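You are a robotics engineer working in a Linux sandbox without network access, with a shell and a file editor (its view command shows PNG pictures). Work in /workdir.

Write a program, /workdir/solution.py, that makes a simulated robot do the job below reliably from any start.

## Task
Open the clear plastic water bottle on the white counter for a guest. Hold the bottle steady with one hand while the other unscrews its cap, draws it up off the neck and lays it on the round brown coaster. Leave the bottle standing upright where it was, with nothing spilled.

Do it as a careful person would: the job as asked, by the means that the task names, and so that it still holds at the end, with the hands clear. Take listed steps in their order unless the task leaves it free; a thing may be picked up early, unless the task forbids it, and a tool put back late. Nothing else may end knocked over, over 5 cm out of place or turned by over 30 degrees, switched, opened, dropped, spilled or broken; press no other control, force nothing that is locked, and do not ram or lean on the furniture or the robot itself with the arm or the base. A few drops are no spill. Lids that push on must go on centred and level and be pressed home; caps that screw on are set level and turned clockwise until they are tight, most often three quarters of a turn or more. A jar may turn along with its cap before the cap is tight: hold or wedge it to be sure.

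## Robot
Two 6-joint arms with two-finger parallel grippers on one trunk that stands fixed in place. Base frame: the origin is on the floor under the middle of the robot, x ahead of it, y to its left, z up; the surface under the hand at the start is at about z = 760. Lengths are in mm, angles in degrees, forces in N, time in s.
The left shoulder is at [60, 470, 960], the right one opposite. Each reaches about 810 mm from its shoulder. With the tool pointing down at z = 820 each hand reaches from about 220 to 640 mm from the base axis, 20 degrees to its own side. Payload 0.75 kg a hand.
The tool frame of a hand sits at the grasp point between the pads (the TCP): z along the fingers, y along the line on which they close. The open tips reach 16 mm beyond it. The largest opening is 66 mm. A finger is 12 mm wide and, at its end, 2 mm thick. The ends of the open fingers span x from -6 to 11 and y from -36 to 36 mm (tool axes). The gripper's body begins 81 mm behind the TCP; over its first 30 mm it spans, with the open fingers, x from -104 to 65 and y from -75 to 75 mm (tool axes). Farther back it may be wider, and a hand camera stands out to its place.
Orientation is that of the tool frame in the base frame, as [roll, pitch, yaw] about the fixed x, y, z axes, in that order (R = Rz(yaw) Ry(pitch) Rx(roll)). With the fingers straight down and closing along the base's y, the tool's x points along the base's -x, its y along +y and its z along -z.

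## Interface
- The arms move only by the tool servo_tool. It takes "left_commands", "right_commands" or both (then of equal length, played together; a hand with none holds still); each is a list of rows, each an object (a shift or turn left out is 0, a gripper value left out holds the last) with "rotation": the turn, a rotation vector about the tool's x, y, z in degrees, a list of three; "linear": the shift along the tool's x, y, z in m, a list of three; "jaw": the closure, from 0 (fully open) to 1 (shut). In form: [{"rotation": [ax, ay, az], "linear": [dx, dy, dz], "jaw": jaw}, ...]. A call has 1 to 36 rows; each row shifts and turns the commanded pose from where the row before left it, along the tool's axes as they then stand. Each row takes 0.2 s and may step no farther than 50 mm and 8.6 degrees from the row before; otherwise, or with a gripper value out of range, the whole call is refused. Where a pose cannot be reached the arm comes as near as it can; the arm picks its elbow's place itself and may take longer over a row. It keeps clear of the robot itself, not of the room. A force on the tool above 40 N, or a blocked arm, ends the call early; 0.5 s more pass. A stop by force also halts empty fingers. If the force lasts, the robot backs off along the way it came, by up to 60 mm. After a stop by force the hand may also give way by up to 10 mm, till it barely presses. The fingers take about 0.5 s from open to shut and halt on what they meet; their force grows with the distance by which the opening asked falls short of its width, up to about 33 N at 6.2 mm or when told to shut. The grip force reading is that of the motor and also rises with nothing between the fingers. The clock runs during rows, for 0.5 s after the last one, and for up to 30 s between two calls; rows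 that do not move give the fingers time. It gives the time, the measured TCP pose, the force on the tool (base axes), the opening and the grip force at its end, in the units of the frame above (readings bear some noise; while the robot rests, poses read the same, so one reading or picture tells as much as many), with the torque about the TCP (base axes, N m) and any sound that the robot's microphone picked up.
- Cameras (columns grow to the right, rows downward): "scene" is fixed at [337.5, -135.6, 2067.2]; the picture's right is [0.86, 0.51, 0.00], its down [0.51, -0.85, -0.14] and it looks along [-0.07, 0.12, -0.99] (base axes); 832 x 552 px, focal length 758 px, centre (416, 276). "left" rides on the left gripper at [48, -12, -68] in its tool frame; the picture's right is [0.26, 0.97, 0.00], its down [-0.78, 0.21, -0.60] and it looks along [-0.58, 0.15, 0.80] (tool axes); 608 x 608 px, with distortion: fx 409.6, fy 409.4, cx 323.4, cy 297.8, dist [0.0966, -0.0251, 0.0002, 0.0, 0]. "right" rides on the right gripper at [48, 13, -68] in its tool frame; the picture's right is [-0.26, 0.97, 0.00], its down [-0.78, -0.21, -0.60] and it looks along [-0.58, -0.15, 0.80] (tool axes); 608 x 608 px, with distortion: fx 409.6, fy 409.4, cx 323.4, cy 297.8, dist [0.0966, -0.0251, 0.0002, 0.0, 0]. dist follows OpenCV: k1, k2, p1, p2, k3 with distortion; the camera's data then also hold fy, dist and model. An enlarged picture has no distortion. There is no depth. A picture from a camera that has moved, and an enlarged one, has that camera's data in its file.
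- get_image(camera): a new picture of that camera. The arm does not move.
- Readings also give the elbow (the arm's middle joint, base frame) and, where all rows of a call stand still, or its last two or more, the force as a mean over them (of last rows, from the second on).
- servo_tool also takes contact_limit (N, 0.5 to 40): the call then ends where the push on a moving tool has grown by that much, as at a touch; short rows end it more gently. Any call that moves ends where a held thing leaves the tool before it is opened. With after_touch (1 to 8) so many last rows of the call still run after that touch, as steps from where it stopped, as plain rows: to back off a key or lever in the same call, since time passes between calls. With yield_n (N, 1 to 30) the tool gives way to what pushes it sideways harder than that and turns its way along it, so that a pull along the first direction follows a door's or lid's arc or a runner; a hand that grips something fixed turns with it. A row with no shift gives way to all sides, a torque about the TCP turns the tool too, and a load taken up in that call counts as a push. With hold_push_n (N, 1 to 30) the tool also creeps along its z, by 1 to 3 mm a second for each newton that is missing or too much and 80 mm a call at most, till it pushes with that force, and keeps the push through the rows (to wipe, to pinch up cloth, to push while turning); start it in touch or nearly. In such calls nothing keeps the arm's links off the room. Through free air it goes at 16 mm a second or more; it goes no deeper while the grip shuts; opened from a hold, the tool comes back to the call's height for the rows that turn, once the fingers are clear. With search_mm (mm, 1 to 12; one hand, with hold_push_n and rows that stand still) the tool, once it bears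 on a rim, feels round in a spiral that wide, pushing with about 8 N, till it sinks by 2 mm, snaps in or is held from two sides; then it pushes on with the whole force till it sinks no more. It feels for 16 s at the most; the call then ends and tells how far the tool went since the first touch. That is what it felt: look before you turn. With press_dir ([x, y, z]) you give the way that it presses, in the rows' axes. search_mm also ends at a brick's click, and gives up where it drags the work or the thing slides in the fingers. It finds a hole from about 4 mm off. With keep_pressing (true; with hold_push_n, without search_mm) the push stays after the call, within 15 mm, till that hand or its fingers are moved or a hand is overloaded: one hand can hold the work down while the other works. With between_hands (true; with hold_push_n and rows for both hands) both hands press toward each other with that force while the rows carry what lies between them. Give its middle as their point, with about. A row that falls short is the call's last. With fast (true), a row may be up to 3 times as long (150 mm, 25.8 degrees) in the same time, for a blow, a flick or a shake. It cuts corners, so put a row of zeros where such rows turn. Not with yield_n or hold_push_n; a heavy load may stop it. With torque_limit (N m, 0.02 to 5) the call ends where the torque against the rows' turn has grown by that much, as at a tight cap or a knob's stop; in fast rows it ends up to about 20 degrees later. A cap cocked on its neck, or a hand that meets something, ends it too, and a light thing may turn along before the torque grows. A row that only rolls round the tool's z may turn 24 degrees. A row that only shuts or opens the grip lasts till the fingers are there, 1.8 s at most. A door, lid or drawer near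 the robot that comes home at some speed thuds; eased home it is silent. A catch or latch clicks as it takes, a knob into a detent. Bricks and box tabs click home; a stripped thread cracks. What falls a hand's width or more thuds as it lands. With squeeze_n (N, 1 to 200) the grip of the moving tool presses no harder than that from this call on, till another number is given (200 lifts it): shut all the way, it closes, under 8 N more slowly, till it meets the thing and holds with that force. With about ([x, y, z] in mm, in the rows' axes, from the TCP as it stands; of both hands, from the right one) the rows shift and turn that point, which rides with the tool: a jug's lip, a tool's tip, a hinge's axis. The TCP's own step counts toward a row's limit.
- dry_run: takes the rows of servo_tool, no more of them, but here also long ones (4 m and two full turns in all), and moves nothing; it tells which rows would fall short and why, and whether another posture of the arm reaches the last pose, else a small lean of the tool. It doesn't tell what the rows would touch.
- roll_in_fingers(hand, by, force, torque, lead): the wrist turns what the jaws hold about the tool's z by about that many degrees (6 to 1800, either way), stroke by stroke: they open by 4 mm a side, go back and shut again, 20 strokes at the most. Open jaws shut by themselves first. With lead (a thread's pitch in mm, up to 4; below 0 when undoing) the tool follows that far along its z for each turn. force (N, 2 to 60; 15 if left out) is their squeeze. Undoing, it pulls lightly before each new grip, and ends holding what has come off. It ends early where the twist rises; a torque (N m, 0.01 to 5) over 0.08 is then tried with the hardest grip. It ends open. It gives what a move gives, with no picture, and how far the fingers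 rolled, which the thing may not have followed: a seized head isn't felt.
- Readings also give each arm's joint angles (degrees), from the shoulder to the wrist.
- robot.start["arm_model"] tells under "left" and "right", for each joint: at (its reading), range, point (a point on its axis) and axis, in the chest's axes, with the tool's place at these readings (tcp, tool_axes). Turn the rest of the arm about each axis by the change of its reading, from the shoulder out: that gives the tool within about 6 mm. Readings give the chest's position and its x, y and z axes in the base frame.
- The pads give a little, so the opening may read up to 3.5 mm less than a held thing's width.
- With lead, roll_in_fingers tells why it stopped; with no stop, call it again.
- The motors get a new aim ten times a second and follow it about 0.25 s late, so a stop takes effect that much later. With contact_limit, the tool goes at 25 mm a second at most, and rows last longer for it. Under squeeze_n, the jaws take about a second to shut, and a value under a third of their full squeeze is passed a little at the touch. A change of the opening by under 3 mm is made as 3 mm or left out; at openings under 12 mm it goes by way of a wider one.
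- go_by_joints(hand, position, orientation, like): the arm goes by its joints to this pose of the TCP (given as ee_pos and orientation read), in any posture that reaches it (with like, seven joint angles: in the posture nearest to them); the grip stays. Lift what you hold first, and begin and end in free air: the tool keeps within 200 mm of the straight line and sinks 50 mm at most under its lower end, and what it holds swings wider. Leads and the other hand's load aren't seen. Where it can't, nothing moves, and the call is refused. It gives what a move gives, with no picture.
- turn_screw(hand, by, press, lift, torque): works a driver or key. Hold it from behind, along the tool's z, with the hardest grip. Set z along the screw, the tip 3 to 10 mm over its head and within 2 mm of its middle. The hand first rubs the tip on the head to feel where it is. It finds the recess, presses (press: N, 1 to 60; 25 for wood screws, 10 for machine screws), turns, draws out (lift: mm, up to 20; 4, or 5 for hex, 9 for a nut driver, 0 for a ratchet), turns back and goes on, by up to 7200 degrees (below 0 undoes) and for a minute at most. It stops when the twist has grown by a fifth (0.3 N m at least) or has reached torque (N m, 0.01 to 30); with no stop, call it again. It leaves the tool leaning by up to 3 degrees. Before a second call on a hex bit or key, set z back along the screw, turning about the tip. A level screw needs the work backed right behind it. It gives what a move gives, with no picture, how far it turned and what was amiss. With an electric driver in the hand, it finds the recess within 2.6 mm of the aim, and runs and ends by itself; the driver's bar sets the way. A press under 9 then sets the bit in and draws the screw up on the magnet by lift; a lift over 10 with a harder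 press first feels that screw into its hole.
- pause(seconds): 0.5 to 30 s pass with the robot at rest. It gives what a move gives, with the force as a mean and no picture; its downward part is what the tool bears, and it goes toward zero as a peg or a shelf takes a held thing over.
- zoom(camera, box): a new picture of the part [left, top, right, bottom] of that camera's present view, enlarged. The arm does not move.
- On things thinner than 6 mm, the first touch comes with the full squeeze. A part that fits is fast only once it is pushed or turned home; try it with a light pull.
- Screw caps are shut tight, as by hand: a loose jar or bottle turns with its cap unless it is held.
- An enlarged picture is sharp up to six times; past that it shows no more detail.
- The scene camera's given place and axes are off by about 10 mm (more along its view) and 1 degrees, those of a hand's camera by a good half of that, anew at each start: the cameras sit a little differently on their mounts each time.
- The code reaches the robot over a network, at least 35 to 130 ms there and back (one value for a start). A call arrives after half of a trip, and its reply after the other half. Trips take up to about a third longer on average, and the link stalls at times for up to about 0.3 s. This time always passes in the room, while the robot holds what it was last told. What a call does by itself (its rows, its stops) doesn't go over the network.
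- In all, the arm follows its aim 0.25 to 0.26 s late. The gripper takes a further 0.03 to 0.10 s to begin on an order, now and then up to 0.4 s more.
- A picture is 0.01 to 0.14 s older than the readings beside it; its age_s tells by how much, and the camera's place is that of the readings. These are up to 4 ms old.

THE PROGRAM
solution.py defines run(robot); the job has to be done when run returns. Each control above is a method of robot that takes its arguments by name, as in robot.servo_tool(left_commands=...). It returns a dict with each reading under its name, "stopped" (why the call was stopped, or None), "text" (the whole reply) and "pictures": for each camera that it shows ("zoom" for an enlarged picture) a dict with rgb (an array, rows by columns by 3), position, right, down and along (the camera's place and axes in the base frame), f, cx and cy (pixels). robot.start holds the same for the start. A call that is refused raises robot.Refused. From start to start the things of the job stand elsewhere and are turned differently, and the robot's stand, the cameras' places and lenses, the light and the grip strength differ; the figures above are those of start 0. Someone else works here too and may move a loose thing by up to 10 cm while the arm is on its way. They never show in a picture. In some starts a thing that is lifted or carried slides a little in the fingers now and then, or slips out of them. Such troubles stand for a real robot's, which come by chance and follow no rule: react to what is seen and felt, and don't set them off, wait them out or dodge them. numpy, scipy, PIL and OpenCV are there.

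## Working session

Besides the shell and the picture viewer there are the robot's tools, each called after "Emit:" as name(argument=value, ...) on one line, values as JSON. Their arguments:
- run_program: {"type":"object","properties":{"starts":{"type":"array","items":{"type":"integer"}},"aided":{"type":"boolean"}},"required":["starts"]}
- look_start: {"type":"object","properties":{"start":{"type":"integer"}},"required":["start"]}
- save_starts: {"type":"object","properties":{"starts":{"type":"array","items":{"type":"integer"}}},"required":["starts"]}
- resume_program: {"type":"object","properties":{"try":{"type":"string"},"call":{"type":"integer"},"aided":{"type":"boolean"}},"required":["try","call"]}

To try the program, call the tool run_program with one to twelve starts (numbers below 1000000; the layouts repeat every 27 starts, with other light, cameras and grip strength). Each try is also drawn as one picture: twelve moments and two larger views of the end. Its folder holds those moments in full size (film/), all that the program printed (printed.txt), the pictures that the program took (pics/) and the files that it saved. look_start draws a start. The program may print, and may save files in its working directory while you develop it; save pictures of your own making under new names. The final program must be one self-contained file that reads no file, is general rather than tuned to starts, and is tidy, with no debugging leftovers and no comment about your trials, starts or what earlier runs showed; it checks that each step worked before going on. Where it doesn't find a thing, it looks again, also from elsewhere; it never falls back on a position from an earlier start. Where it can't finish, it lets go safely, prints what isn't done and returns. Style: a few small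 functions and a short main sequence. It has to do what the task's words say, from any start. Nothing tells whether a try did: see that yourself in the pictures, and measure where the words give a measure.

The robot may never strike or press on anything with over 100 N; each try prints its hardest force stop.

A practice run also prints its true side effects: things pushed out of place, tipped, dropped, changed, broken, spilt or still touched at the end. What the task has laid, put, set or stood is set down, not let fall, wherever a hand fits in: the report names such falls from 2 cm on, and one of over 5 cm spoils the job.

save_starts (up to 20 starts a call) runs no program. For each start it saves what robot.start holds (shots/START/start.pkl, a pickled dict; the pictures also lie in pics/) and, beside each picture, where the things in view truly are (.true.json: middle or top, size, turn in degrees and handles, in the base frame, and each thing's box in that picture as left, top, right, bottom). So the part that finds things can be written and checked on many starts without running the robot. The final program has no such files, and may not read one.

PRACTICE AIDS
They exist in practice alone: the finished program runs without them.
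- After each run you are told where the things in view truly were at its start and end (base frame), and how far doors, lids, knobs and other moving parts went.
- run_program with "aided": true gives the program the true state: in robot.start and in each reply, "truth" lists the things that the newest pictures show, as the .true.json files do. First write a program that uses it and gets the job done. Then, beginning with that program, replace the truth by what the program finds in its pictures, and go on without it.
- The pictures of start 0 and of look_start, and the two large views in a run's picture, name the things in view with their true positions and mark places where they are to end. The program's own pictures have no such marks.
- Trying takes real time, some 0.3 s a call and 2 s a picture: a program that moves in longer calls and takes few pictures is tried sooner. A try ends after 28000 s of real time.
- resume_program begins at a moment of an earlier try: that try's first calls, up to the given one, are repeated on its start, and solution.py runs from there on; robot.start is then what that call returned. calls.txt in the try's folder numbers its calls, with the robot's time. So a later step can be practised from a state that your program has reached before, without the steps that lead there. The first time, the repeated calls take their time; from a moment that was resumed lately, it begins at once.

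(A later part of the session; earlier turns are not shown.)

View /workdir/runs/029_start50008/film.png

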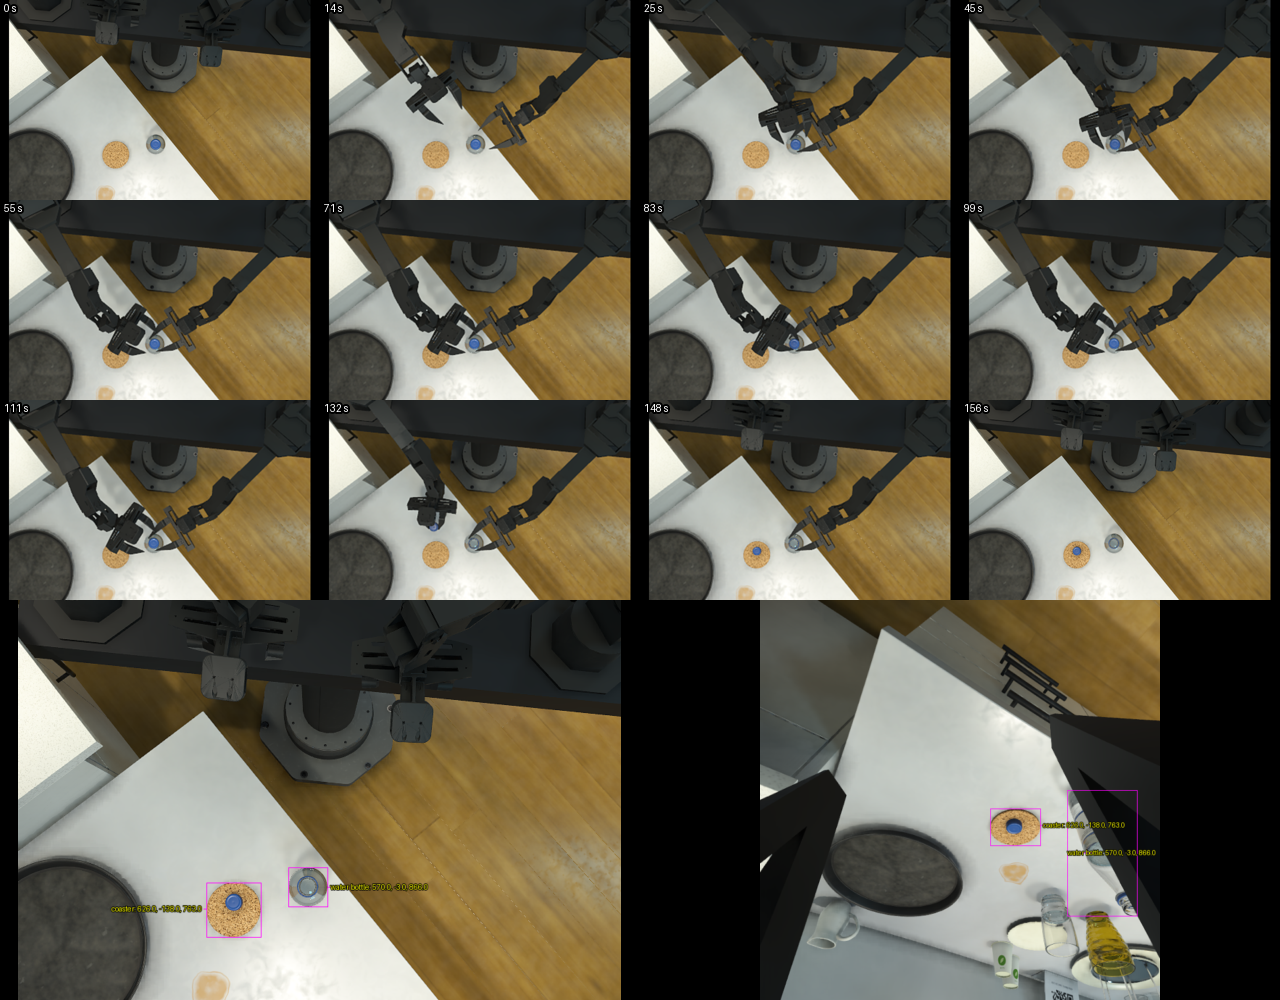

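View /workdir/runs/030_start50021/film.png

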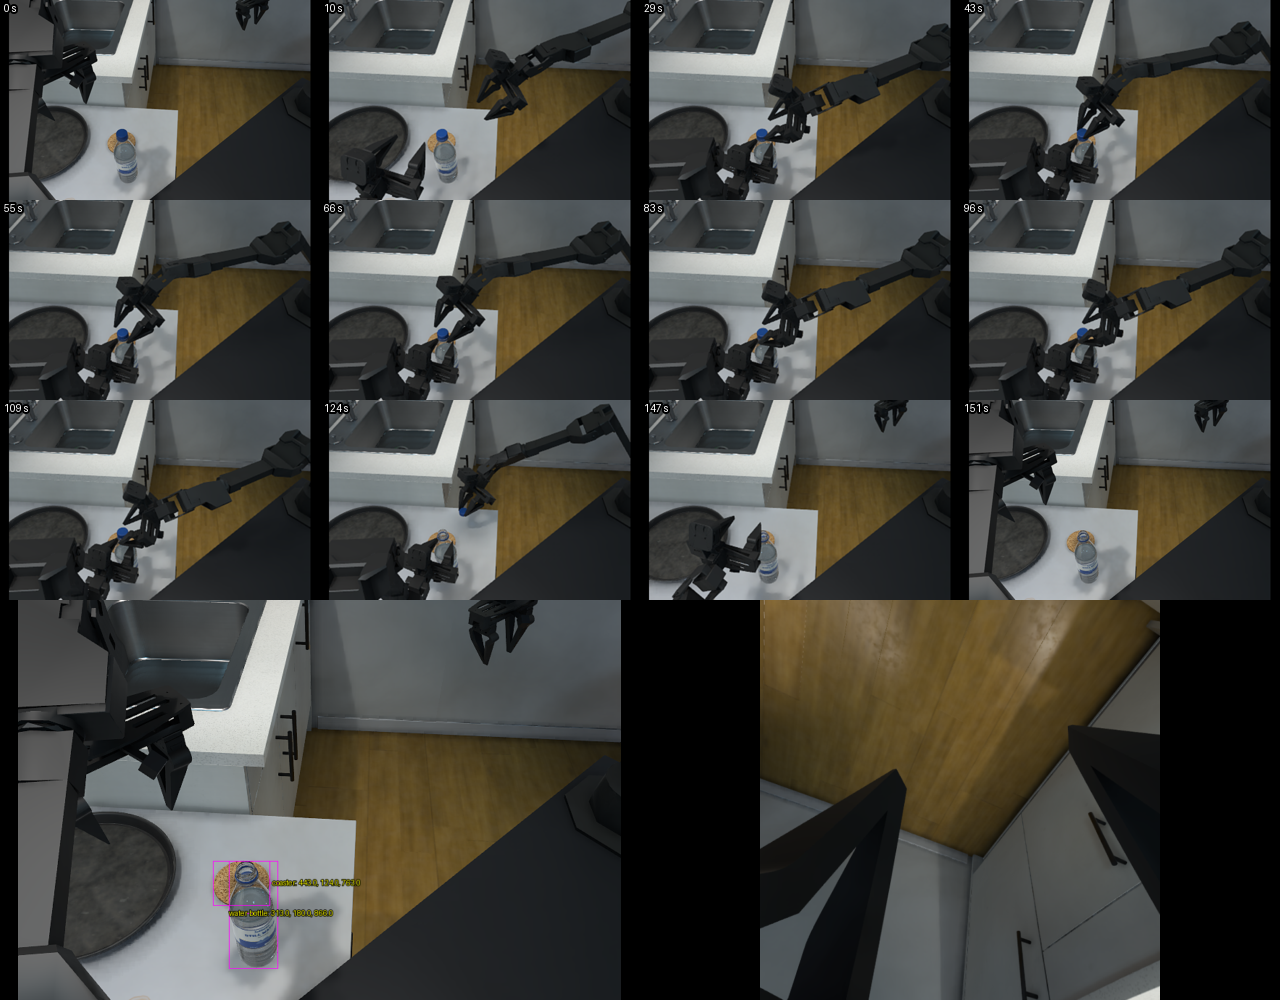

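View /workdir/runs/030_start50012/film.png

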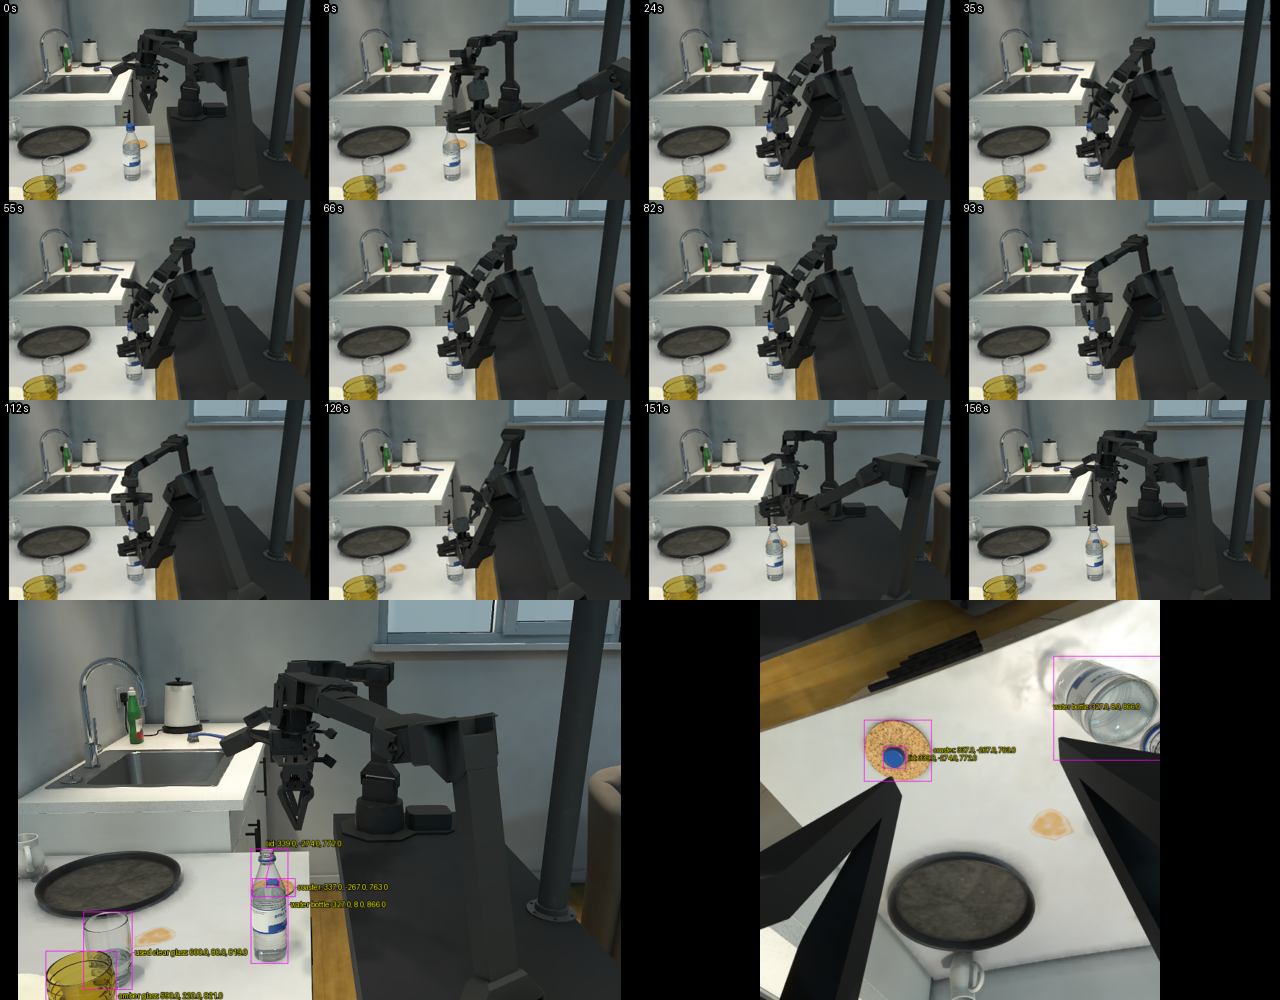

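```bash
cd /workdir; ls runs/030_start50012; cut -c1-150 runs/030_start50012/calls.txt | head -110
```

```text
calls.txt
film
film.png
pics
printed.txt
solution.py
1 0.4 s get_image
2 0.5 s zoom
3 0.7 s get_image
4 1.0 s get_image
5 4.7 s go_by_joints
6 7.7 s servo_tool
7 7.9 s get_image
8 9.2 s servo_tool
9 10.2 s servo_tool
10 10.3 s get_image
11 11.1 s servo_tool
12 12.8 s servo_tool
13 12.8 s get_image
14 15.3 s servo_tool
15 16.1 s servo_tool
16 16.2 s get_image
17 17.9 s servo_tool
18 18.0 s get_image
19 19.7 s servo_tool
20 21.7 s servo_tool
21 21.8 s get_image
22 22.7 s servo_tool
23 22.8 s get_image
24 23.9 s servo_tool
25 24.0 s get_image
26 25.5 s servo_tool
27 25.6 s get_image
28 27.2 s servo_tool
29 27.3 s get_image
30 28.8 s servo_tool
31 28.9 s get_image
32 30.3 s servo_tool
33 30.4 s get_image
34 33.9 s servo_tool
35 35.3 s servo_tool
36 35.4 s get_image
37 37.2 s servo_tool
38 37.3 s get_image
39 38.6 s servo_tool
40 43.6 s servo_tool
41 44.8 s servo_tool
42 46.0 s servo_tool
43 49.5 s servo_tool
44 51.4 s servo_tool
45 51.4 s get_image
46 53.3 s servo_tool
47 53.4 s get_image
48 54.7 s servo_tool
49 59.9 s servo_tool
50 61.5 s servo_tool
51 62.7 s servo_tool
52 66.1 s servo_tool
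53 67.9 s servo_tool
54 68.0 s get_image
55 69.8 s servo_tool
56 70.0 s get_image
57 71.2 s servo_tool
58 76.2 s servo_tool
59 77.4 s servo_tool
60 78.6 s servo_tool
61 82.0 s servo_tool
62 84.0 s servo_tool
63 84.1 s get_image
64 86.0 s servo_tool
65 86.1 s get_image
66 87.8 s servo_tool
67 92.8 s servo_tool
68 96.5 s servo_tool
69 97.7 s servo_tool
70 98.9 s servo_tool
71 102.3 s servo_tool
72 104.1 s servo_tool
73 104.2 s get_image
74 106.1 s servo_tool
75 106.2 s get_image
76 107.4 s servo_tool
77 112.4 s servo_tool
78 116.0 s servo_tool
79 119.6 s servo_tool
80 119.7 s dry_run
81 124.1 s servo_tool
82 126.3 s servo_tool
83 126.5 s get_image
84 126.6 s dry_run
85 128.2 s servo_tool
86 131.2 s servo_tool
87 132.8 s servo_tool
88 134.5 s servo_tool
89 136.1 s servo_tool
90 137.1 s servo_tool
91 138.7 s servo_tool
92 139.9 s servo_tool
93 142.1 s servo_tool
94 144.1 s servo_tool
95 145.6 s go_by_joints
96 147.2 s servo_tool
97 149.4 s servo_tool
98 149.5 s get_image
99 151.3 s servo_tool
100 154.7 s go_by_joints
101 154.8 s get_image
102 155.0 s zoom
103 155.1 s zoom
104 155.3 s get_image
105 155.5 s get_image
```

```bash
cd /workdir; ls runs/030_start50021/pics/*.png | tail -6; python3 - <<'EOF'
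import glob,cv2,numpy as np
ps=sorted(glob.glob('/workdir/runs/030_start50021/pics/*.png'))[-3:]
cv2.imwrite('/tmp/a.png',np.hstack([cv2.resize(im,(int(500*im.shape[1]/im.shape[0]),500)) for im in map(cv2.imread,ps)]))
EOF
```

```text
runs/030_start50021/pics/117_right.png
runs/030_start50021/pics/132_left.png
runs/030_start50021/pics/136_scene.png
runs/030_start50021/pics/137_zoom.png
runs/030_start50021/pics/138_zoom.png
runs/030_start50021/pics/139_left.png
```

View /tmp/a.png

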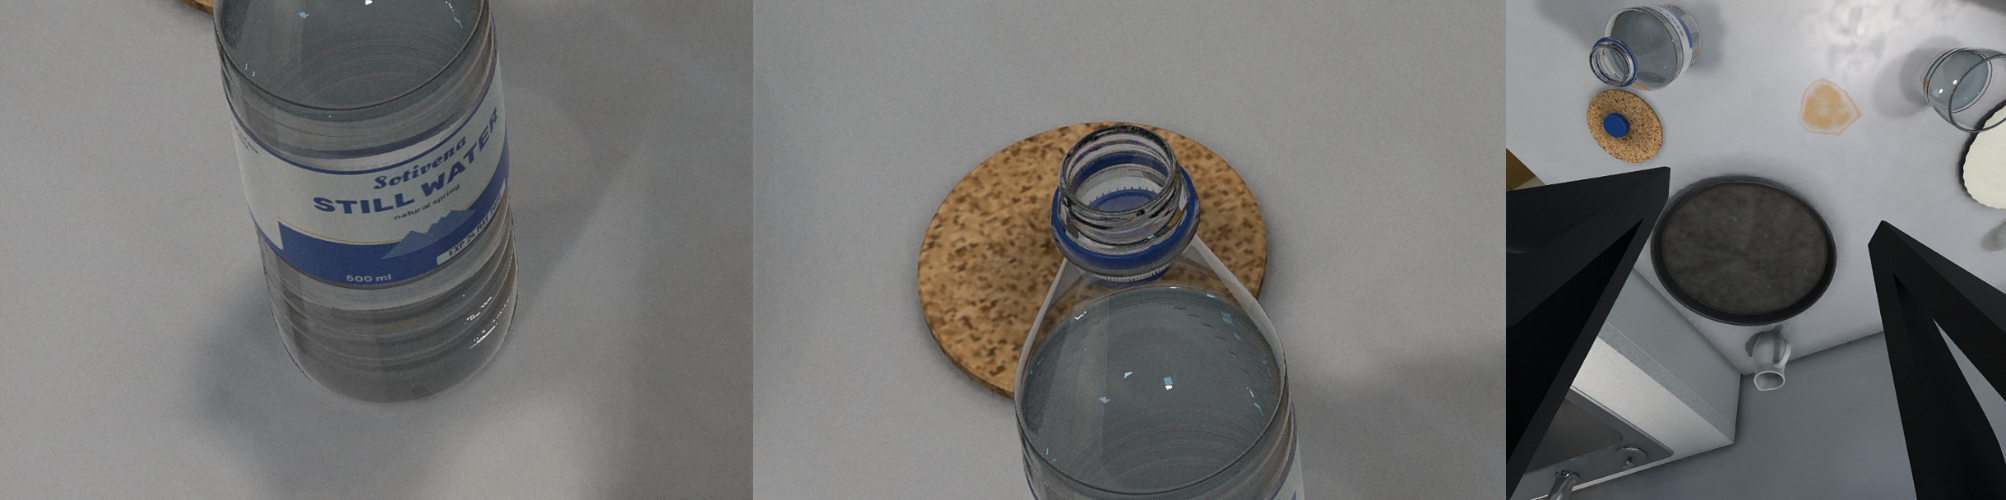

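Emit:
run_program(starts=[50024,50025,50026,731904,118273,904551,263318,587762,449015,672430,350987,815646])

```text
start 50024: the program ran to its end; ended at 126 s after 94 calls; force stops 0; side effects: none; picture: runs/031_start50024/film.png
truly, at the start (base frame, mm): water bottle middle [399.0, 11.0, 866.0], turned -140.0 degrees; coaster middle [356.0, -231.0, 763.0], turned 65.0 degrees; lid middle [399.0, 11.0, 970.0], turned -140.0 degrees
truly, at the end (base frame, mm): water bottle middle [398.0, 6.0, 866.0], turned -139.0 degrees; coaster middle [353.0, -226.0, 763.0], turned 65.0 degrees; lid middle [353.0, -224.0, 772.0], turned 109.0 degrees
truly, parts that move: top right drawer unit drawer slides from 0 (shut) to 455 (open) mm: 0 at the start, 0 to 0 on the way, 0 at the end; second right drawer unit drawer slides from 0 (shut) to 455 (open) mm: 0 at the start, 0 to 0 on the way, 0 at the end
The bottle is open and its cap lies on the coaster.

start 50025: the program ran to its end; ended at 137 s after 101 calls; force stops 0; side effects: none; picture: runs/031_start50025/film.png
truly, at the start (base frame, mm): water bottle middle [311.0, 126.0, 866.0], turned -129.0 degrees; coaster middle [350.0, -39.0, 763.0], turned -58.0 degrees; lid middle [311.0, 126.0, 970.0], turned -129.0 degrees; amber glass middle [540.0, 320.0, 821.0], turned 20.0 degrees; used clear glass middle [550.0, 180.0, 819.0], turned 0.0 degrees
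truly, at the end (base frame, mm): water bottle middle [304.0, 132.0, 866.0], turned -130.0 degrees; coaster middle [349.0, -39.0, 763.0], turned -57.0 degrees; amber glass middle [540.0, 320.0, 821.0], turned 20.0 degrees; used clear glass middle [550.0, 180.0, 819.0], turned 0.0 degrees
The bottle is open and its cap lies on the coaster.

start 50026: the program ran to its end; ended at 122 s after 83 calls; force stops 0; side effects: none; picture: runs/031_start50026/film.png
truly, at the start (base frame, mm): water bottle middle [391.0, 65.0, 866.0], turned -62.0 degrees; coaster middle [357.0, -87.0, 763.0], turned -51.0 degrees; lid middle [391.0, 65.0, 970.0], turned -62.0 degrees; used clear glass middle [550.0, 230.0, 819.0], turned 0.0 degrees; amber glass middle [540.0, 370.0, 821.0], turned 20.0 degrees
truly, at the end (base frame, mm): water bottle middle [390.0, 63.0, 866.0], turned -57.0 degrees; coaster middle [355.0, -82.0, 763.0], turned -50.0 degrees; lid middle [345.0, -80.0, 772.0], turned -164.0 degrees; used clear glass middle [550.0, 230.0, 819.0], turned 0.0 degrees; amber glass middle [540.0, 370.0, 821.0], turned 20.0 degrees
truly, parts that move: top right drawer unit drawer slides from 0 (shut) to 455 (open) mm: 0 at the start, 0 to 0 on the way, 0 at the end
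The bottle is open and its cap lies on the coaster.

start 731904: the program ran to its end; ended at 119 s after 89 calls; force stops 0; side effects: none; picture: runs/031_start731904/film.png
truly, at the start (base frame, mm): water bottle middle [452.0, -6.0, 866.0], turned -144.0 degrees; coaster middle [438.0, -180.0, 763.0], turned 40.0 degrees; lid middle [452.0, -6.0, 970.0], turned -144.0 degrees; used clear glass middle [600.0, 180.0, 819.0], turned 0.0 degrees
truly, at the end (base frame, mm): water bottle middle [447.0, -15.0, 866.0], turned -142.0 degrees; coaster middle [436.0, -179.0, 763.0], turned 40.0 degrees; lid middle [428.0, -174.0, 772.0], turned 75.0 degrees; used clear glass middle [600.0, 180.0, 819.0], turned 0.0 degrees
truly, parts that move: top right drawer unit drawer slides from 0 (shut) to 455 (open) mm: 0 at the start, 0 to 0 on the way, 0 at the end
The bottle is open and its cap lies on the coaster.

start 118273: the program ran to its end; ended at 124 s after 119 calls; force stops 0; side effects: none; picture: runs/031_start118273/film.png
truly, at the start (base frame, mm): water bottle middle [340.0, 103.0, 866.0], turned 64.0 degrees; coaster middle [277.0, -113.0, 763.0], turned 16.0 degrees; lid middle [340.0, 103.0, 970.0], turned 64.0 degrees; used clear glass middle [550.0, 180.0, 819.0], turned 0.0 degrees
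truly, at the end (base frame, mm): water bottle middle [338.0, 100.0, 866.0], turned 65.0 degrees; coaster middle [281.0, -114.0, 763.0], turned 16.0 degrees; lid middle [292.0, -132.0, 772.0], turned -34.0 degrees; used clear glass middle [550.0, 180.0, 819.0], turned 0.0 degrees
truly, parts that move: top right drawer unit drawer slides from 0 (shut) to 455 (open) mm: 0 at the start, 0 to 0 on the way, 0 at the end; second right drawer unit drawer slides from 0 (shut) to 455 (open) mm: 0 at the start, 0 to 0 on the way, 0 at the end
The bottle is open and its cap lies on the coaster.

start 904551: the program ran to its end; ended at 127 s after 89 calls; force stops 0; side effects: none; picture: runs/031_start904551/film.png
truly, at the start (base frame, mm): water bottle middle [470.0, -34.0, 866.0], turned 129.0 degrees; coaster middle [408.0, -356.0, 763.0], turned 54.0 degrees; lid middle [470.0, -34.0, 970.0], turned 129.0 degrees
truly, at the end (base frame, mm): water bottle middle [471.0, -35.0, 866.0], turned 129.0 degrees; coaster middle [406.0, -360.0, 763.0], turned 55.0 degrees; lid middle [408.0, -356.0, 772.0], turned -48.0 degrees; used clear glass middle [600.0, 130.0, 819.0], turned 0.0 degrees
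truly, parts that move: top right drawer unit drawer slides from 0 (shut) to 455 (open) mm: 0 at the start, 0 to 0 on the way, 0 at the end
The bottle is open and its cap lies on the coaster.

start 263318: the program ran to its end; ended at 136 s after 124 calls; force stops 0; side effects: none; picture: runs/031_start263318/film.png
truly, at the start (base frame, mm): water bottle middle [415.0, 138.0, 866.0], turned 43.0 degrees; coaster middle [282.0, -269.0, 763.0], turned 101.0 degrees; lid middle [415.0, 138.0, 970.0], turned 43.0 degrees; amber glass middle [540.0, 320.0, 821.0], turned 20.0 degrees; used clear glass middle [550.0, 180.0, 819.0], turned 0.0 degrees
truly, at the end (base frame, mm): water bottle middle [414.0, 135.0, 866.0], turned 45.0 degrees; coaster middle [283.0, -269.0, 763.0], turned 101.0 degrees; lid middle [274.0, -262.0, 772.0], turned -161.0 degrees; amber glass middle [540.0, 320.0, 821.0], turned 20.0 degrees; used clear glass middle [550.0, 180.0, 819.0], turned 0.0 degrees
truly, parts that move: top right drawer unit drawer slides from 0 (shut) to 455 (open) mm: 0 at the start, 0 to 0 on the way, 0 at the end
The bottle is open and its cap lies on the coaster.

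start 587762: the program ran to its end; ended at 140 s after 99 calls; force stops 0; side effects: none; picture: runs/031_start587762/film.png
truly, at the start (base frame, mm): water bottle middle [437.0, -42.0, 866.0], turned -118.0 degrees; coaster middle [342.0, -220.0, 763.0], turned -107.0 degrees; lid middle [437.0, -42.0, 970.0], turned -118.0 degrees; used clear glass middle [600.0, 180.0, 819.0], turned 0.0 degrees
truly, at the end (base frame, mm): water bottle middle [433.0, -45.0, 866.0], turned -117.0 degrees; coaster middle [342.0, -227.0, 763.0], turned -107.0 degrees; lid middle [335.0, -230.0, 772.0], turned 115.0 degrees; used clear glass middle [600.0, 180.0, 819.0], turned 0.0 degrees
truly, parts that move: top right drawer unit drawer slides from 0 (shut) to 455 (open) mm: 0 at the start, 0 to 0 on the way, 0 at the end
The bottle is open and its cap lies on the coaster.

start 449015: the program ran to its end; ended at 132 s after 95 calls; force stops 0; side effects: none; picture: runs/031_start449015/film.png
truly, at the start (base frame, mm): water bottle middle [438.0, -63.0, 866.0], turned 150.0 degrees; coaster middle [388.0, -186.0, 763.0], turned -63.0 degrees; lid middle [438.0, -63.0, 970.0], turned 150.0 degrees; used clear glass middle [600.0, 130.0, 819.0], turned 0.0 degrees
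truly, at the end (base frame, mm): water bottle middle [436.0, -68.0, 866.0], turned 153.0 degrees; coaster middle [387.0, -188.0, 763.0], turned -63.0 degrees; lid middle [385.0, -189.0, 772.0], turned 62.0 degrees; used clear glass middle [600.0, 130.0, 819.0], turned 0.0 degrees
The bottle is open and its cap lies on the coaster.

start 672430: the program ran to its end; ended at 135 s after 101 calls; force stops 0; side effects: none; picture: runs/031_start672430/film.png
truly, at the start (base frame, mm): water bottle middle [391.0, 65.0, 866.0], turned -62.0 degrees; coaster middle [357.0, -87.0, 763.0], turned -51.0 degrees; lid middle [391.0, 65.0, 970.0], turned -62.0 degrees; used clear glass middle [550.0, 230.0, 819.0], turned 0.0 degrees; amber glass middle [540.0, 370.0, 821.0], turned 20.0 degrees
truly, at the end (base frame, mm): water bottle middle [385.0, 65.0, 866.0], turned -57.0 degrees; coaster middle [355.0, -88.0, 763.0], turned -51.0 degrees; lid middle [364.0, -101.0, 772.0], turned -135.0 degrees; used clear glass middle [550.0, 230.0, 819.0], turned 0.0 degrees; amber glass middle [540.0, 370.0, 821.0], turned 20.0 degrees
truly, parts that move: top right drawer unit drawer slides from 0 (shut) to 455 (open) mm: 0 at the start, 0 to 0 on the way, 0 at the end; second right drawer unit drawer slides from 0 (shut) to 455 (open) mm: 0 at the start, 0 to 0 on the way, 0 at the end; third right drawer unit drawer slides from 0 (shut) to 455 (open) mm: 0 at the start, 0 to 0 on the way, 0 at the end
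The bottle is open and its cap lies on the coaster.

start 350987: the program ran to its end; ended at 136 s after 132 calls; force stops 0; side effects: none; picture: runs/031_start350987/film.png
truly, at the start (base frame, mm): water bottle middle [415.0, 138.0, 866.0], turned 43.0 degrees; coaster middle [282.0, -269.0, 763.0], turned 101.0 degrees; lid middle [415.0, 138.0, 970.0], turned 43.0 degrees; amber glass middle [540.0, 320.0, 821.0], turned 20.0 degrees; used clear glass middle [550.0, 180.0, 819.0], turned 0.0 degrees; paper plate middle [710.0, 260.0, 768.0], turned 0.0 degrees
truly, at the end (base frame, mm): water bottle middle [412.0, 134.0, 866.0], turned 45.0 degrees; coaster middle [286.0, -270.0, 763.0], turned 101.0 degrees; amber glass middle [540.0, 320.0, 821.0], turned 20.0 degrees; used clear glass middle [550.0, 180.0, 819.0], turned 0.0 degrees; lid middle [287.0, -274.0, 772.0], turned -58.0 degrees; paper plate middle [710.0, 260.0, 768.0], turned 0.0 degrees
truly, parts that move: top right drawer unit drawer slides from 0 (shut) to 455 (open) mm: 0 at the start, 0 to 0 on the way, 0 at the end; second right drawer unit drawer slides from 0 (shut) to 455 (open) mm: 0 at the start, 0 to 0 on the way, 0 at the end
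The bottle is open and its cap lies on the coaster.

start 815646: the program ran to its end; ended at 130 s after 90 calls; force stops 0; side effects: none; picture: runs/031_start815646/film.png
truly, at the start (base frame, mm): water bottle middle [357.0, -34.0, 866.0], turned 4.0 degrees; coaster middle [440.0, -337.0, 763.0], turned -144.0 degrees; lid middle [357.0, -34.0, 970.0], turned 4.0 degrees; used clear glass middle [600.0, 130.0, 819.0], turned 0.0 degrees
truly, at the end (base frame, mm): water bottle middle [353.0, -38.0, 866.0], turned 4.0 degrees; coaster middle [437.0, -343.0, 763.0], turned -144.0 degrees; lid middle [439.0, -341.0, 772.0], turned -146.0 degrees; used clear glass middle [600.0, 130.0, 819.0], turned 0.0 degrees
truly, parts that move: top right drawer unit drawer slides from 0 (shut) to 455 (open) mm: 0 at the start, 0 to 0 on the way, 0 at the end; second right drawer unit drawer slides from 0 (shut) to 455 (open) mm: 0 at the start, 0 to 0 on the way, 0 at the end; third right drawer unit drawer slides from 0 (shut) to 455 (open) mm: 0 at the start, 0 to 0 on the way, 0 at the end
The bottle is open and its cap lies on the coaster.
```

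Emit:
run_program(starts=[7741,96318,201457,333802,478129,512960,640073,709284,866531,925708,154692,289015])

```text
start 7741: the program ran to its end; ended at 155 s after 105 calls; force stops 0; side effects: none; picture: runs/032_start7741/film.png
truly, at the start (base frame, mm): water bottle middle [393.0, 139.0, 866.0], turned -136.0 degrees; coaster middle [456.0, -200.0, 763.0], turned -95.0 degrees; lid middle [393.0, 139.0, 970.0], turned -136.0 degrees; amber glass middle [590.0, 320.0, 821.0], turned 20.0 degrees
truly, at the end (base frame, mm): water bottle middle [392.0, 138.0, 866.0], turned -137.0 degrees; coaster middle [455.0, -196.0, 763.0], turned -95.0 degrees; lid middle [446.0, -201.0, 772.0], turned 97.0 degrees; amber glass middle [590.0, 320.0, 821.0], turned 20.0 degrees
truly, parts that move: top right drawer unit drawer slides from 0 (shut) to 455 (open) mm: 0 at the start, 0 to 0 on the way, 0 at the end; second right drawer unit drawer slides from 0 (shut) to 455 (open) mm: 0 at the start, 0 to 0 on the way, 0 at the end; third right drawer unit drawer slides from 0 (shut) to 455 (open) mm: 0 at the start, 0 to 0 on the way, 0 at the end
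The bottle is open and its cap lies on the coaster.

start 96318: the program ran to its end; ended at 136 s after 94 calls; force stops 0; side effects: none; picture: runs/032_start96318/film.png
truly, at the start (base frame, mm): water bottle middle [353.0, -25.0, 866.0], turned 116.0 degrees; coaster middle [369.0, -223.0, 763.0], turned -178.0 degrees; lid middle [353.0, -25.0, 970.0], turned 116.0 degrees; used clear glass middle [550.0, 180.0, 819.0], turned 0.0 degrees
truly, at the end (base frame, mm): water bottle middle [350.0, -23.0, 866.0], turned 115.0 degrees; coaster middle [369.0, -230.0, 763.0], turned -178.0 degrees; lid middle [361.0, -230.0, 772.0], turned -7.0 degrees; used clear glass middle [550.0, 180.0, 819.0], turned 0.0 degrees; top right drawer unit drawer middle [439.0, -100.0, 648.0], slid to 0.0 (shut 0.0, open 455.0)
truly, parts that move: top right drawer unit drawer slides from 0 (shut) to 455 (open) mm: 0 at the start, 0 to 0 on the way, 0 at the end; second right drawer unit drawer slides from 0 (shut) to 455 (open) mm: 0 at the start, 0 to 0 on the way, 0 at the end; third right drawer unit drawer slides from 0 (shut) to 455 (open) mm: 0 at the start, 0 to 0 on the way, 0 at the end
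The bottle is open and its cap lies on the coaster.

start 201457: the program ran to its end; ended at 134 s after 96 calls; force stops 0; side effects: none; picture: runs/032_start201457/film.png
truly, at the start (base frame, mm): water bottle middle [418.0, -76.0, 866.0], turned 6.0 degrees; coaster middle [312.0, -281.0, 763.0], turned 86.0 degrees; lid middle [418.0, -76.0, 970.0], turned 6.0 degrees; used clear glass middle [600.0, 180.0, 819.0], turned 0.0 degrees
truly, at the end (base frame, mm): water bottle middle [416.0, -80.0, 866.0], turned 6.0 degrees; coaster middle [312.0, -283.0, 763.0], turned 86.0 degrees; lid middle [322.0, -273.0, 772.0], turned -62.0 degrees
truly, parts that move: top right drawer unit drawer slides from 0 (shut) to 455 (open) mm: 0 at the start, 0 to 0 on the way, 0 at the end; second right drawer unit drawer slides from 0 (shut) to 455 (open) mm: 0 at the start, 0 to 0 on the way, 0 at the end
The bottle is open and its cap lies on the coaster.

start 333802: the program ran to its end; ended at 123 s after 92 calls; force stops 0; side effects: none; picture: runs/032_start333802/film.png
truly, at the start (base frame, mm): water bottle middle [466.0, -2.0, 866.0], turned -23.0 degrees; coaster middle [345.0, -54.0, 763.0], turned -79.0 degrees; lid middle [466.0, -2.0, 970.0], turned -23.0 degrees
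truly, at the end (base frame, mm): water bottle middle [464.0, -4.0, 866.0], turned -18.0 degrees; coaster middle [339.0, -50.0, 763.0], turned -79.0 degrees; lid middle [335.0, -53.0, 772.0], turned -116.0 degrees
truly, parts that move: top right drawer unit drawer slides from 0 (shut) to 455 (open) mm: 0 at the start, 0 to 0 on the way, 0 at the end; second right drawer unit drawer slides from 0 (shut) to 455 (open) mm: 0 at the start, 0 to 0 on the way, 0 at the end
The bottle is open and its cap lies on the coaster.

start 478129: the program ran to its end; ended at 128 s after 120 calls; force stops 0; side effects: none; picture: runs/032_start478129/film.png
truly, at the start (base frame, mm): water bottle middle [340.0, 103.0, 866.0], turned 64.0 degrees; coaster middle [277.0, -113.0, 763.0], turned 16.0 degrees; lid middle [340.0, 103.0, 970.0], turned 64.0 degrees; used clear glass middle [550.0, 180.0, 819.0], turned 0.0 degrees; amber glass middle [540.0, 320.0, 821.0], turned 20.0 degrees
truly, at the end (base frame, mm): water bottle middle [341.0, 98.0, 866.0], turned 66.0 degrees; coaster middle [280.0, -114.0, 763.0], turned 16.0 degrees; lid middle [282.0, -124.0, 772.0], turned -13.0 degrees; used clear glass middle [550.0, 180.0, 819.0], turned 0.0 degrees; amber glass middle [540.0, 320.0, 821.0], turned 20.0 degrees
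truly, parts that move: top right drawer unit drawer slides from 0 (shut) to 455 (open) mm: 0 at the start, 0 to 0 on the way, 0 at the end; second right drawer unit drawer slides from 0 (shut) to 455 (open) mm: 0 at the start, 0 to 0 on the way, 0 at the end; third right drawer unit drawer slides from 0 (shut) to 455 (open) mm: 0 at the start, 0 to 0 on the way, 0 at the end
The bottle is open and its cap lies on the coaster.

start 512960: the program ran to its end; ended at 138 s after 134 calls; force stops 0; side effects: none; picture: runs/032_start512960/film.png
truly, at the start (base frame, mm): water bottle middle [415.0, 138.0, 866.0], turned 43.0 degrees; coaster middle [282.0, -269.0, 763.0], turned 101.0 degrees; lid middle [415.0, 138.0, 970.0], turned 43.0 degrees; amber glass middle [540.0, 320.0, 821.0], turned 20.0 degrees; used clear glass middle [550.0, 180.0, 819.0], turned 0.0 degrees
truly, at the end (base frame, mm): water bottle middle [416.0, 137.0, 866.0], turned 45.0 degrees; coaster middle [283.0, -268.0, 763.0], turned 101.0 degrees; used clear glass middle [550.0, 180.0, 819.0], turned 0.0 degrees; lid middle [293.0, -266.0, 772.0], turned -58.0 degrees
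The bottle is open and its cap lies on the coaster.

start 640073: the program ran to its end; ended at 136 s after 89 calls; force stops 0; side effects: none; picture: runs/032_start640073/film.png
truly, at the start (base frame, mm): water bottle middle [325.0, -21.0, 866.0], turned 45.0 degrees; coaster middle [474.0, -348.0, 763.0], turned -131.0 degrees; lid middle [325.0, -21.0, 970.0], turned 45.0 degrees; used clear glass middle [600.0, 130.0, 819.0], turned 0.0 degrees
truly, at the end (base frame, mm): water bottle middle [323.0, -23.0, 866.0], turned 47.0 degrees; coaster middle [470.0, -353.0, 763.0], turned -131.0 degrees; lid middle [469.0, -352.0, 772.0], turned -123.0 degrees
The bottle is open and its cap lies on the coaster.

start 709284: the program ran to its end; ended at 142 s after 97 calls; force stops 0; side effects: none; picture: runs/032_start709284/film.png
truly, at the start (base frame, mm): water bottle middle [311.0, 126.0, 866.0], turned -129.0 degrees; coaster middle [350.0, -39.0, 763.0], turned -58.0 degrees; lid middle [311.0, 126.0, 970.0], turned -129.0 degrees; amber glass middle [540.0, 320.0, 821.0], turned 20.0 degrees; used clear glass middle [550.0, 180.0, 819.0], turned 0.0 degrees
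truly, at the end (base frame, mm): water bottle middle [308.0, 126.0, 866.0], turned -130.0 degrees; coaster middle [346.0, -35.0, 763.0], turned -57.0 degrees; amber glass middle [540.0, 320.0, 821.0], turned 20.0 degrees; used clear glass middle [550.0, 180.0, 819.0], turned 0.0 degrees
The bottle is open and its cap lies on the coaster.

start 866531: the program ran to its end; ended at 132 s after 92 calls; force stops 0; side effects: none; picture: runs/032_start866531/film.png
truly, at the start (base frame, mm): water bottle middle [399.0, 11.0, 866.0], turned -140.0 degrees; coaster middle [356.0, -231.0, 763.0], turned 65.0 degrees; lid middle [399.0, 11.0, 970.0], turned -140.0 degrees; used clear glass middle [600.0, 230.0, 819.0], turned 0.0 degrees
truly, at the end (base frame, mm): water bottle middle [400.0, 7.0, 866.0], turned -139.0 degrees; coaster middle [353.0, -227.0, 763.0], turned 65.0 degrees; lid middle [352.0, -222.0, 772.0], turned 103.0 degrees
truly, parts that move: top right drawer unit drawer slides from 0 (shut) to 455 (open) mm: 0 at the start, 0 to 0 on the way, 0 at the end
The bottle is open and its cap lies on the coaster.

start 925708: the program ran to its end; ended at 134 s after 161 calls; force stops 0; side effects: none; picture: runs/032_start925708/film.png
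truly, at the start (base frame, mm): water bottle middle [340.0, 103.0, 866.0], turned 64.0 degrees; coaster middle [277.0, -113.0, 763.0], turned 16.0 degrees; lid middle [340.0, 103.0, 970.0], turned 64.0 degrees; amber glass middle [540.0, 320.0, 821.0], turned 20.0 degrees; used clear glass middle [550.0, 180.0, 819.0], turned 0.0 degrees
truly, at the end (base frame, mm): water bottle middle [338.0, 99.0, 866.0], turned 66.0 degrees; coaster middle [282.0, -113.0, 763.0], turned 16.0 degrees; lid middle [285.0, -121.0, 772.0], turned 18.0 degrees; amber glass middle [540.0, 320.0, 821.0], turned 20.0 degrees; used clear glass middle [550.0, 180.0, 819.0], turned 0.0 degrees
truly, parts that move: top right drawer unit drawer slides from 0 (shut) to 455 (open) mm: 0 at the start, 0 to 0 on the way, 0 at the end
The bottle is open and its cap lies on the coaster.

start 154692: the program ran to its end; ended at 135 s after 90 calls; force stops 0; side effects: none; picture: runs/032_start154692/film.png
truly, at the start (base frame, mm): water bottle middle [353.0, -25.0, 866.0], turned 116.0 degrees; coaster middle [369.0, -223.0, 763.0], turned -178.0 degrees; lid middle [353.0, -25.0, 970.0], turned 116.0 degrees; used clear glass middle [550.0, 180.0, 819.0], turned 0.0 degrees; amber glass middle [540.0, 320.0, 821.0], turned 20.0 degrees
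truly, at the end (base frame, mm): water bottle middle [354.0, -27.0, 866.0], turned 115.0 degrees; coaster middle [368.0, -230.0, 763.0], turned -178.0 degrees; lid middle [361.0, -230.0, 772.0], turned -14.0 degrees
The bottle is open and its cap lies on the coaster.

start 289015: the program ran to its end; ended at 133 s after 90 calls; force stops 0; side effects: none; picture: runs/032_start289015/film.png
truly, at the start (base frame, mm): water bottle middle [406.0, -85.0, 866.0], turned 174.0 degrees; coaster middle [486.0, -207.0, 763.0], turned -180.0 degrees; lid middle [406.0, -85.0, 970.0], turned 174.0 degrees; used clear glass middle [600.0, 180.0, 819.0], turned 0.0 degrees
truly, at the end (base frame, mm): water bottle middle [405.0, -88.0, 866.0], turned 175.0 degrees; coaster middle [486.0, -213.0, 763.0], turned -180.0 degrees; lid middle [481.0, -218.0, 772.0], turned 60.0 degrees; used clear glass middle [600.0, 180.0, 819.0], turned 0.0 degrees
The bottle is open and its cap lies on the coaster.
```

```bash
cd /workdir; python3 - <<'EOF'
import glob,cv2,numpy as np
rows=[]
for r in ('031_start50025','032_start709284'):
    ps=sorted(glob.glob(f'/workdir/runs/{r}/pics/*.png'))[-2:]
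    print(ps)
    ims=[cv2.imread(f'/workdir/runs/{r}/film.png')[600:]]+[cv2.imread(p) for p in ps]
    row=np.hstack([cv2.resize(im,(int(360*im.shape[1]/im.shape[0]),360)) for im in ims])
    rows.append(np.pad(row,((0,0),(0,2300-row.shape[1]),(0,0))))
cv2.imwrite('/tmp/a.png',np.vstack(rows))
EOF
cmp solution.py dev/main.py && cmp solution.py runs/032_start289015/solution.py && echo same; cat runs/0{29,30,31,32}_*/printed.txt | sort | uniq -c; grep -c go_by_joints runs/0{29,30,31,32}_*/calls.txt | cut -d: -f2 | sort | uniq -c
```

```text
['/workdir/runs/031_start50025/pics/121_scene.png', '/workdir/runs/031_start50025/pics/122_zoom.png']
['/workdir/runs/032_start709284/pics/118_scene.png', '/workdir/runs/032_start709284/pics/119_zoom.png']
same
     48 The bottle is open and its cap lies on the coaster.
     48 3
```

View /tmp/a.png

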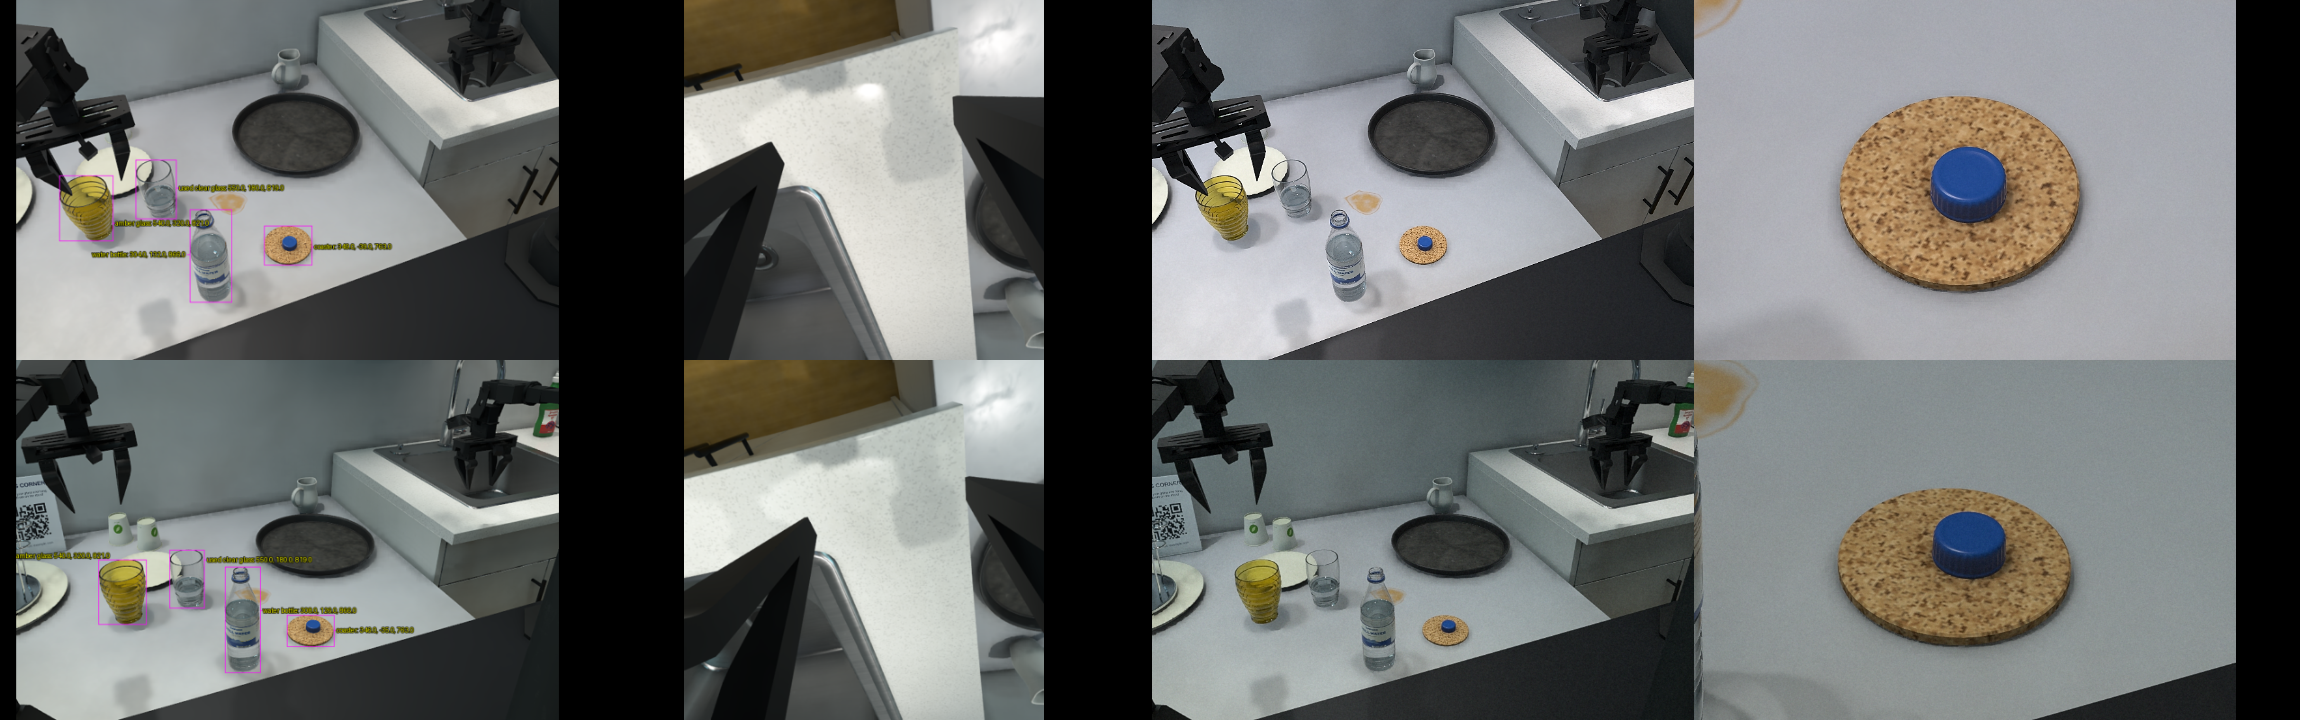

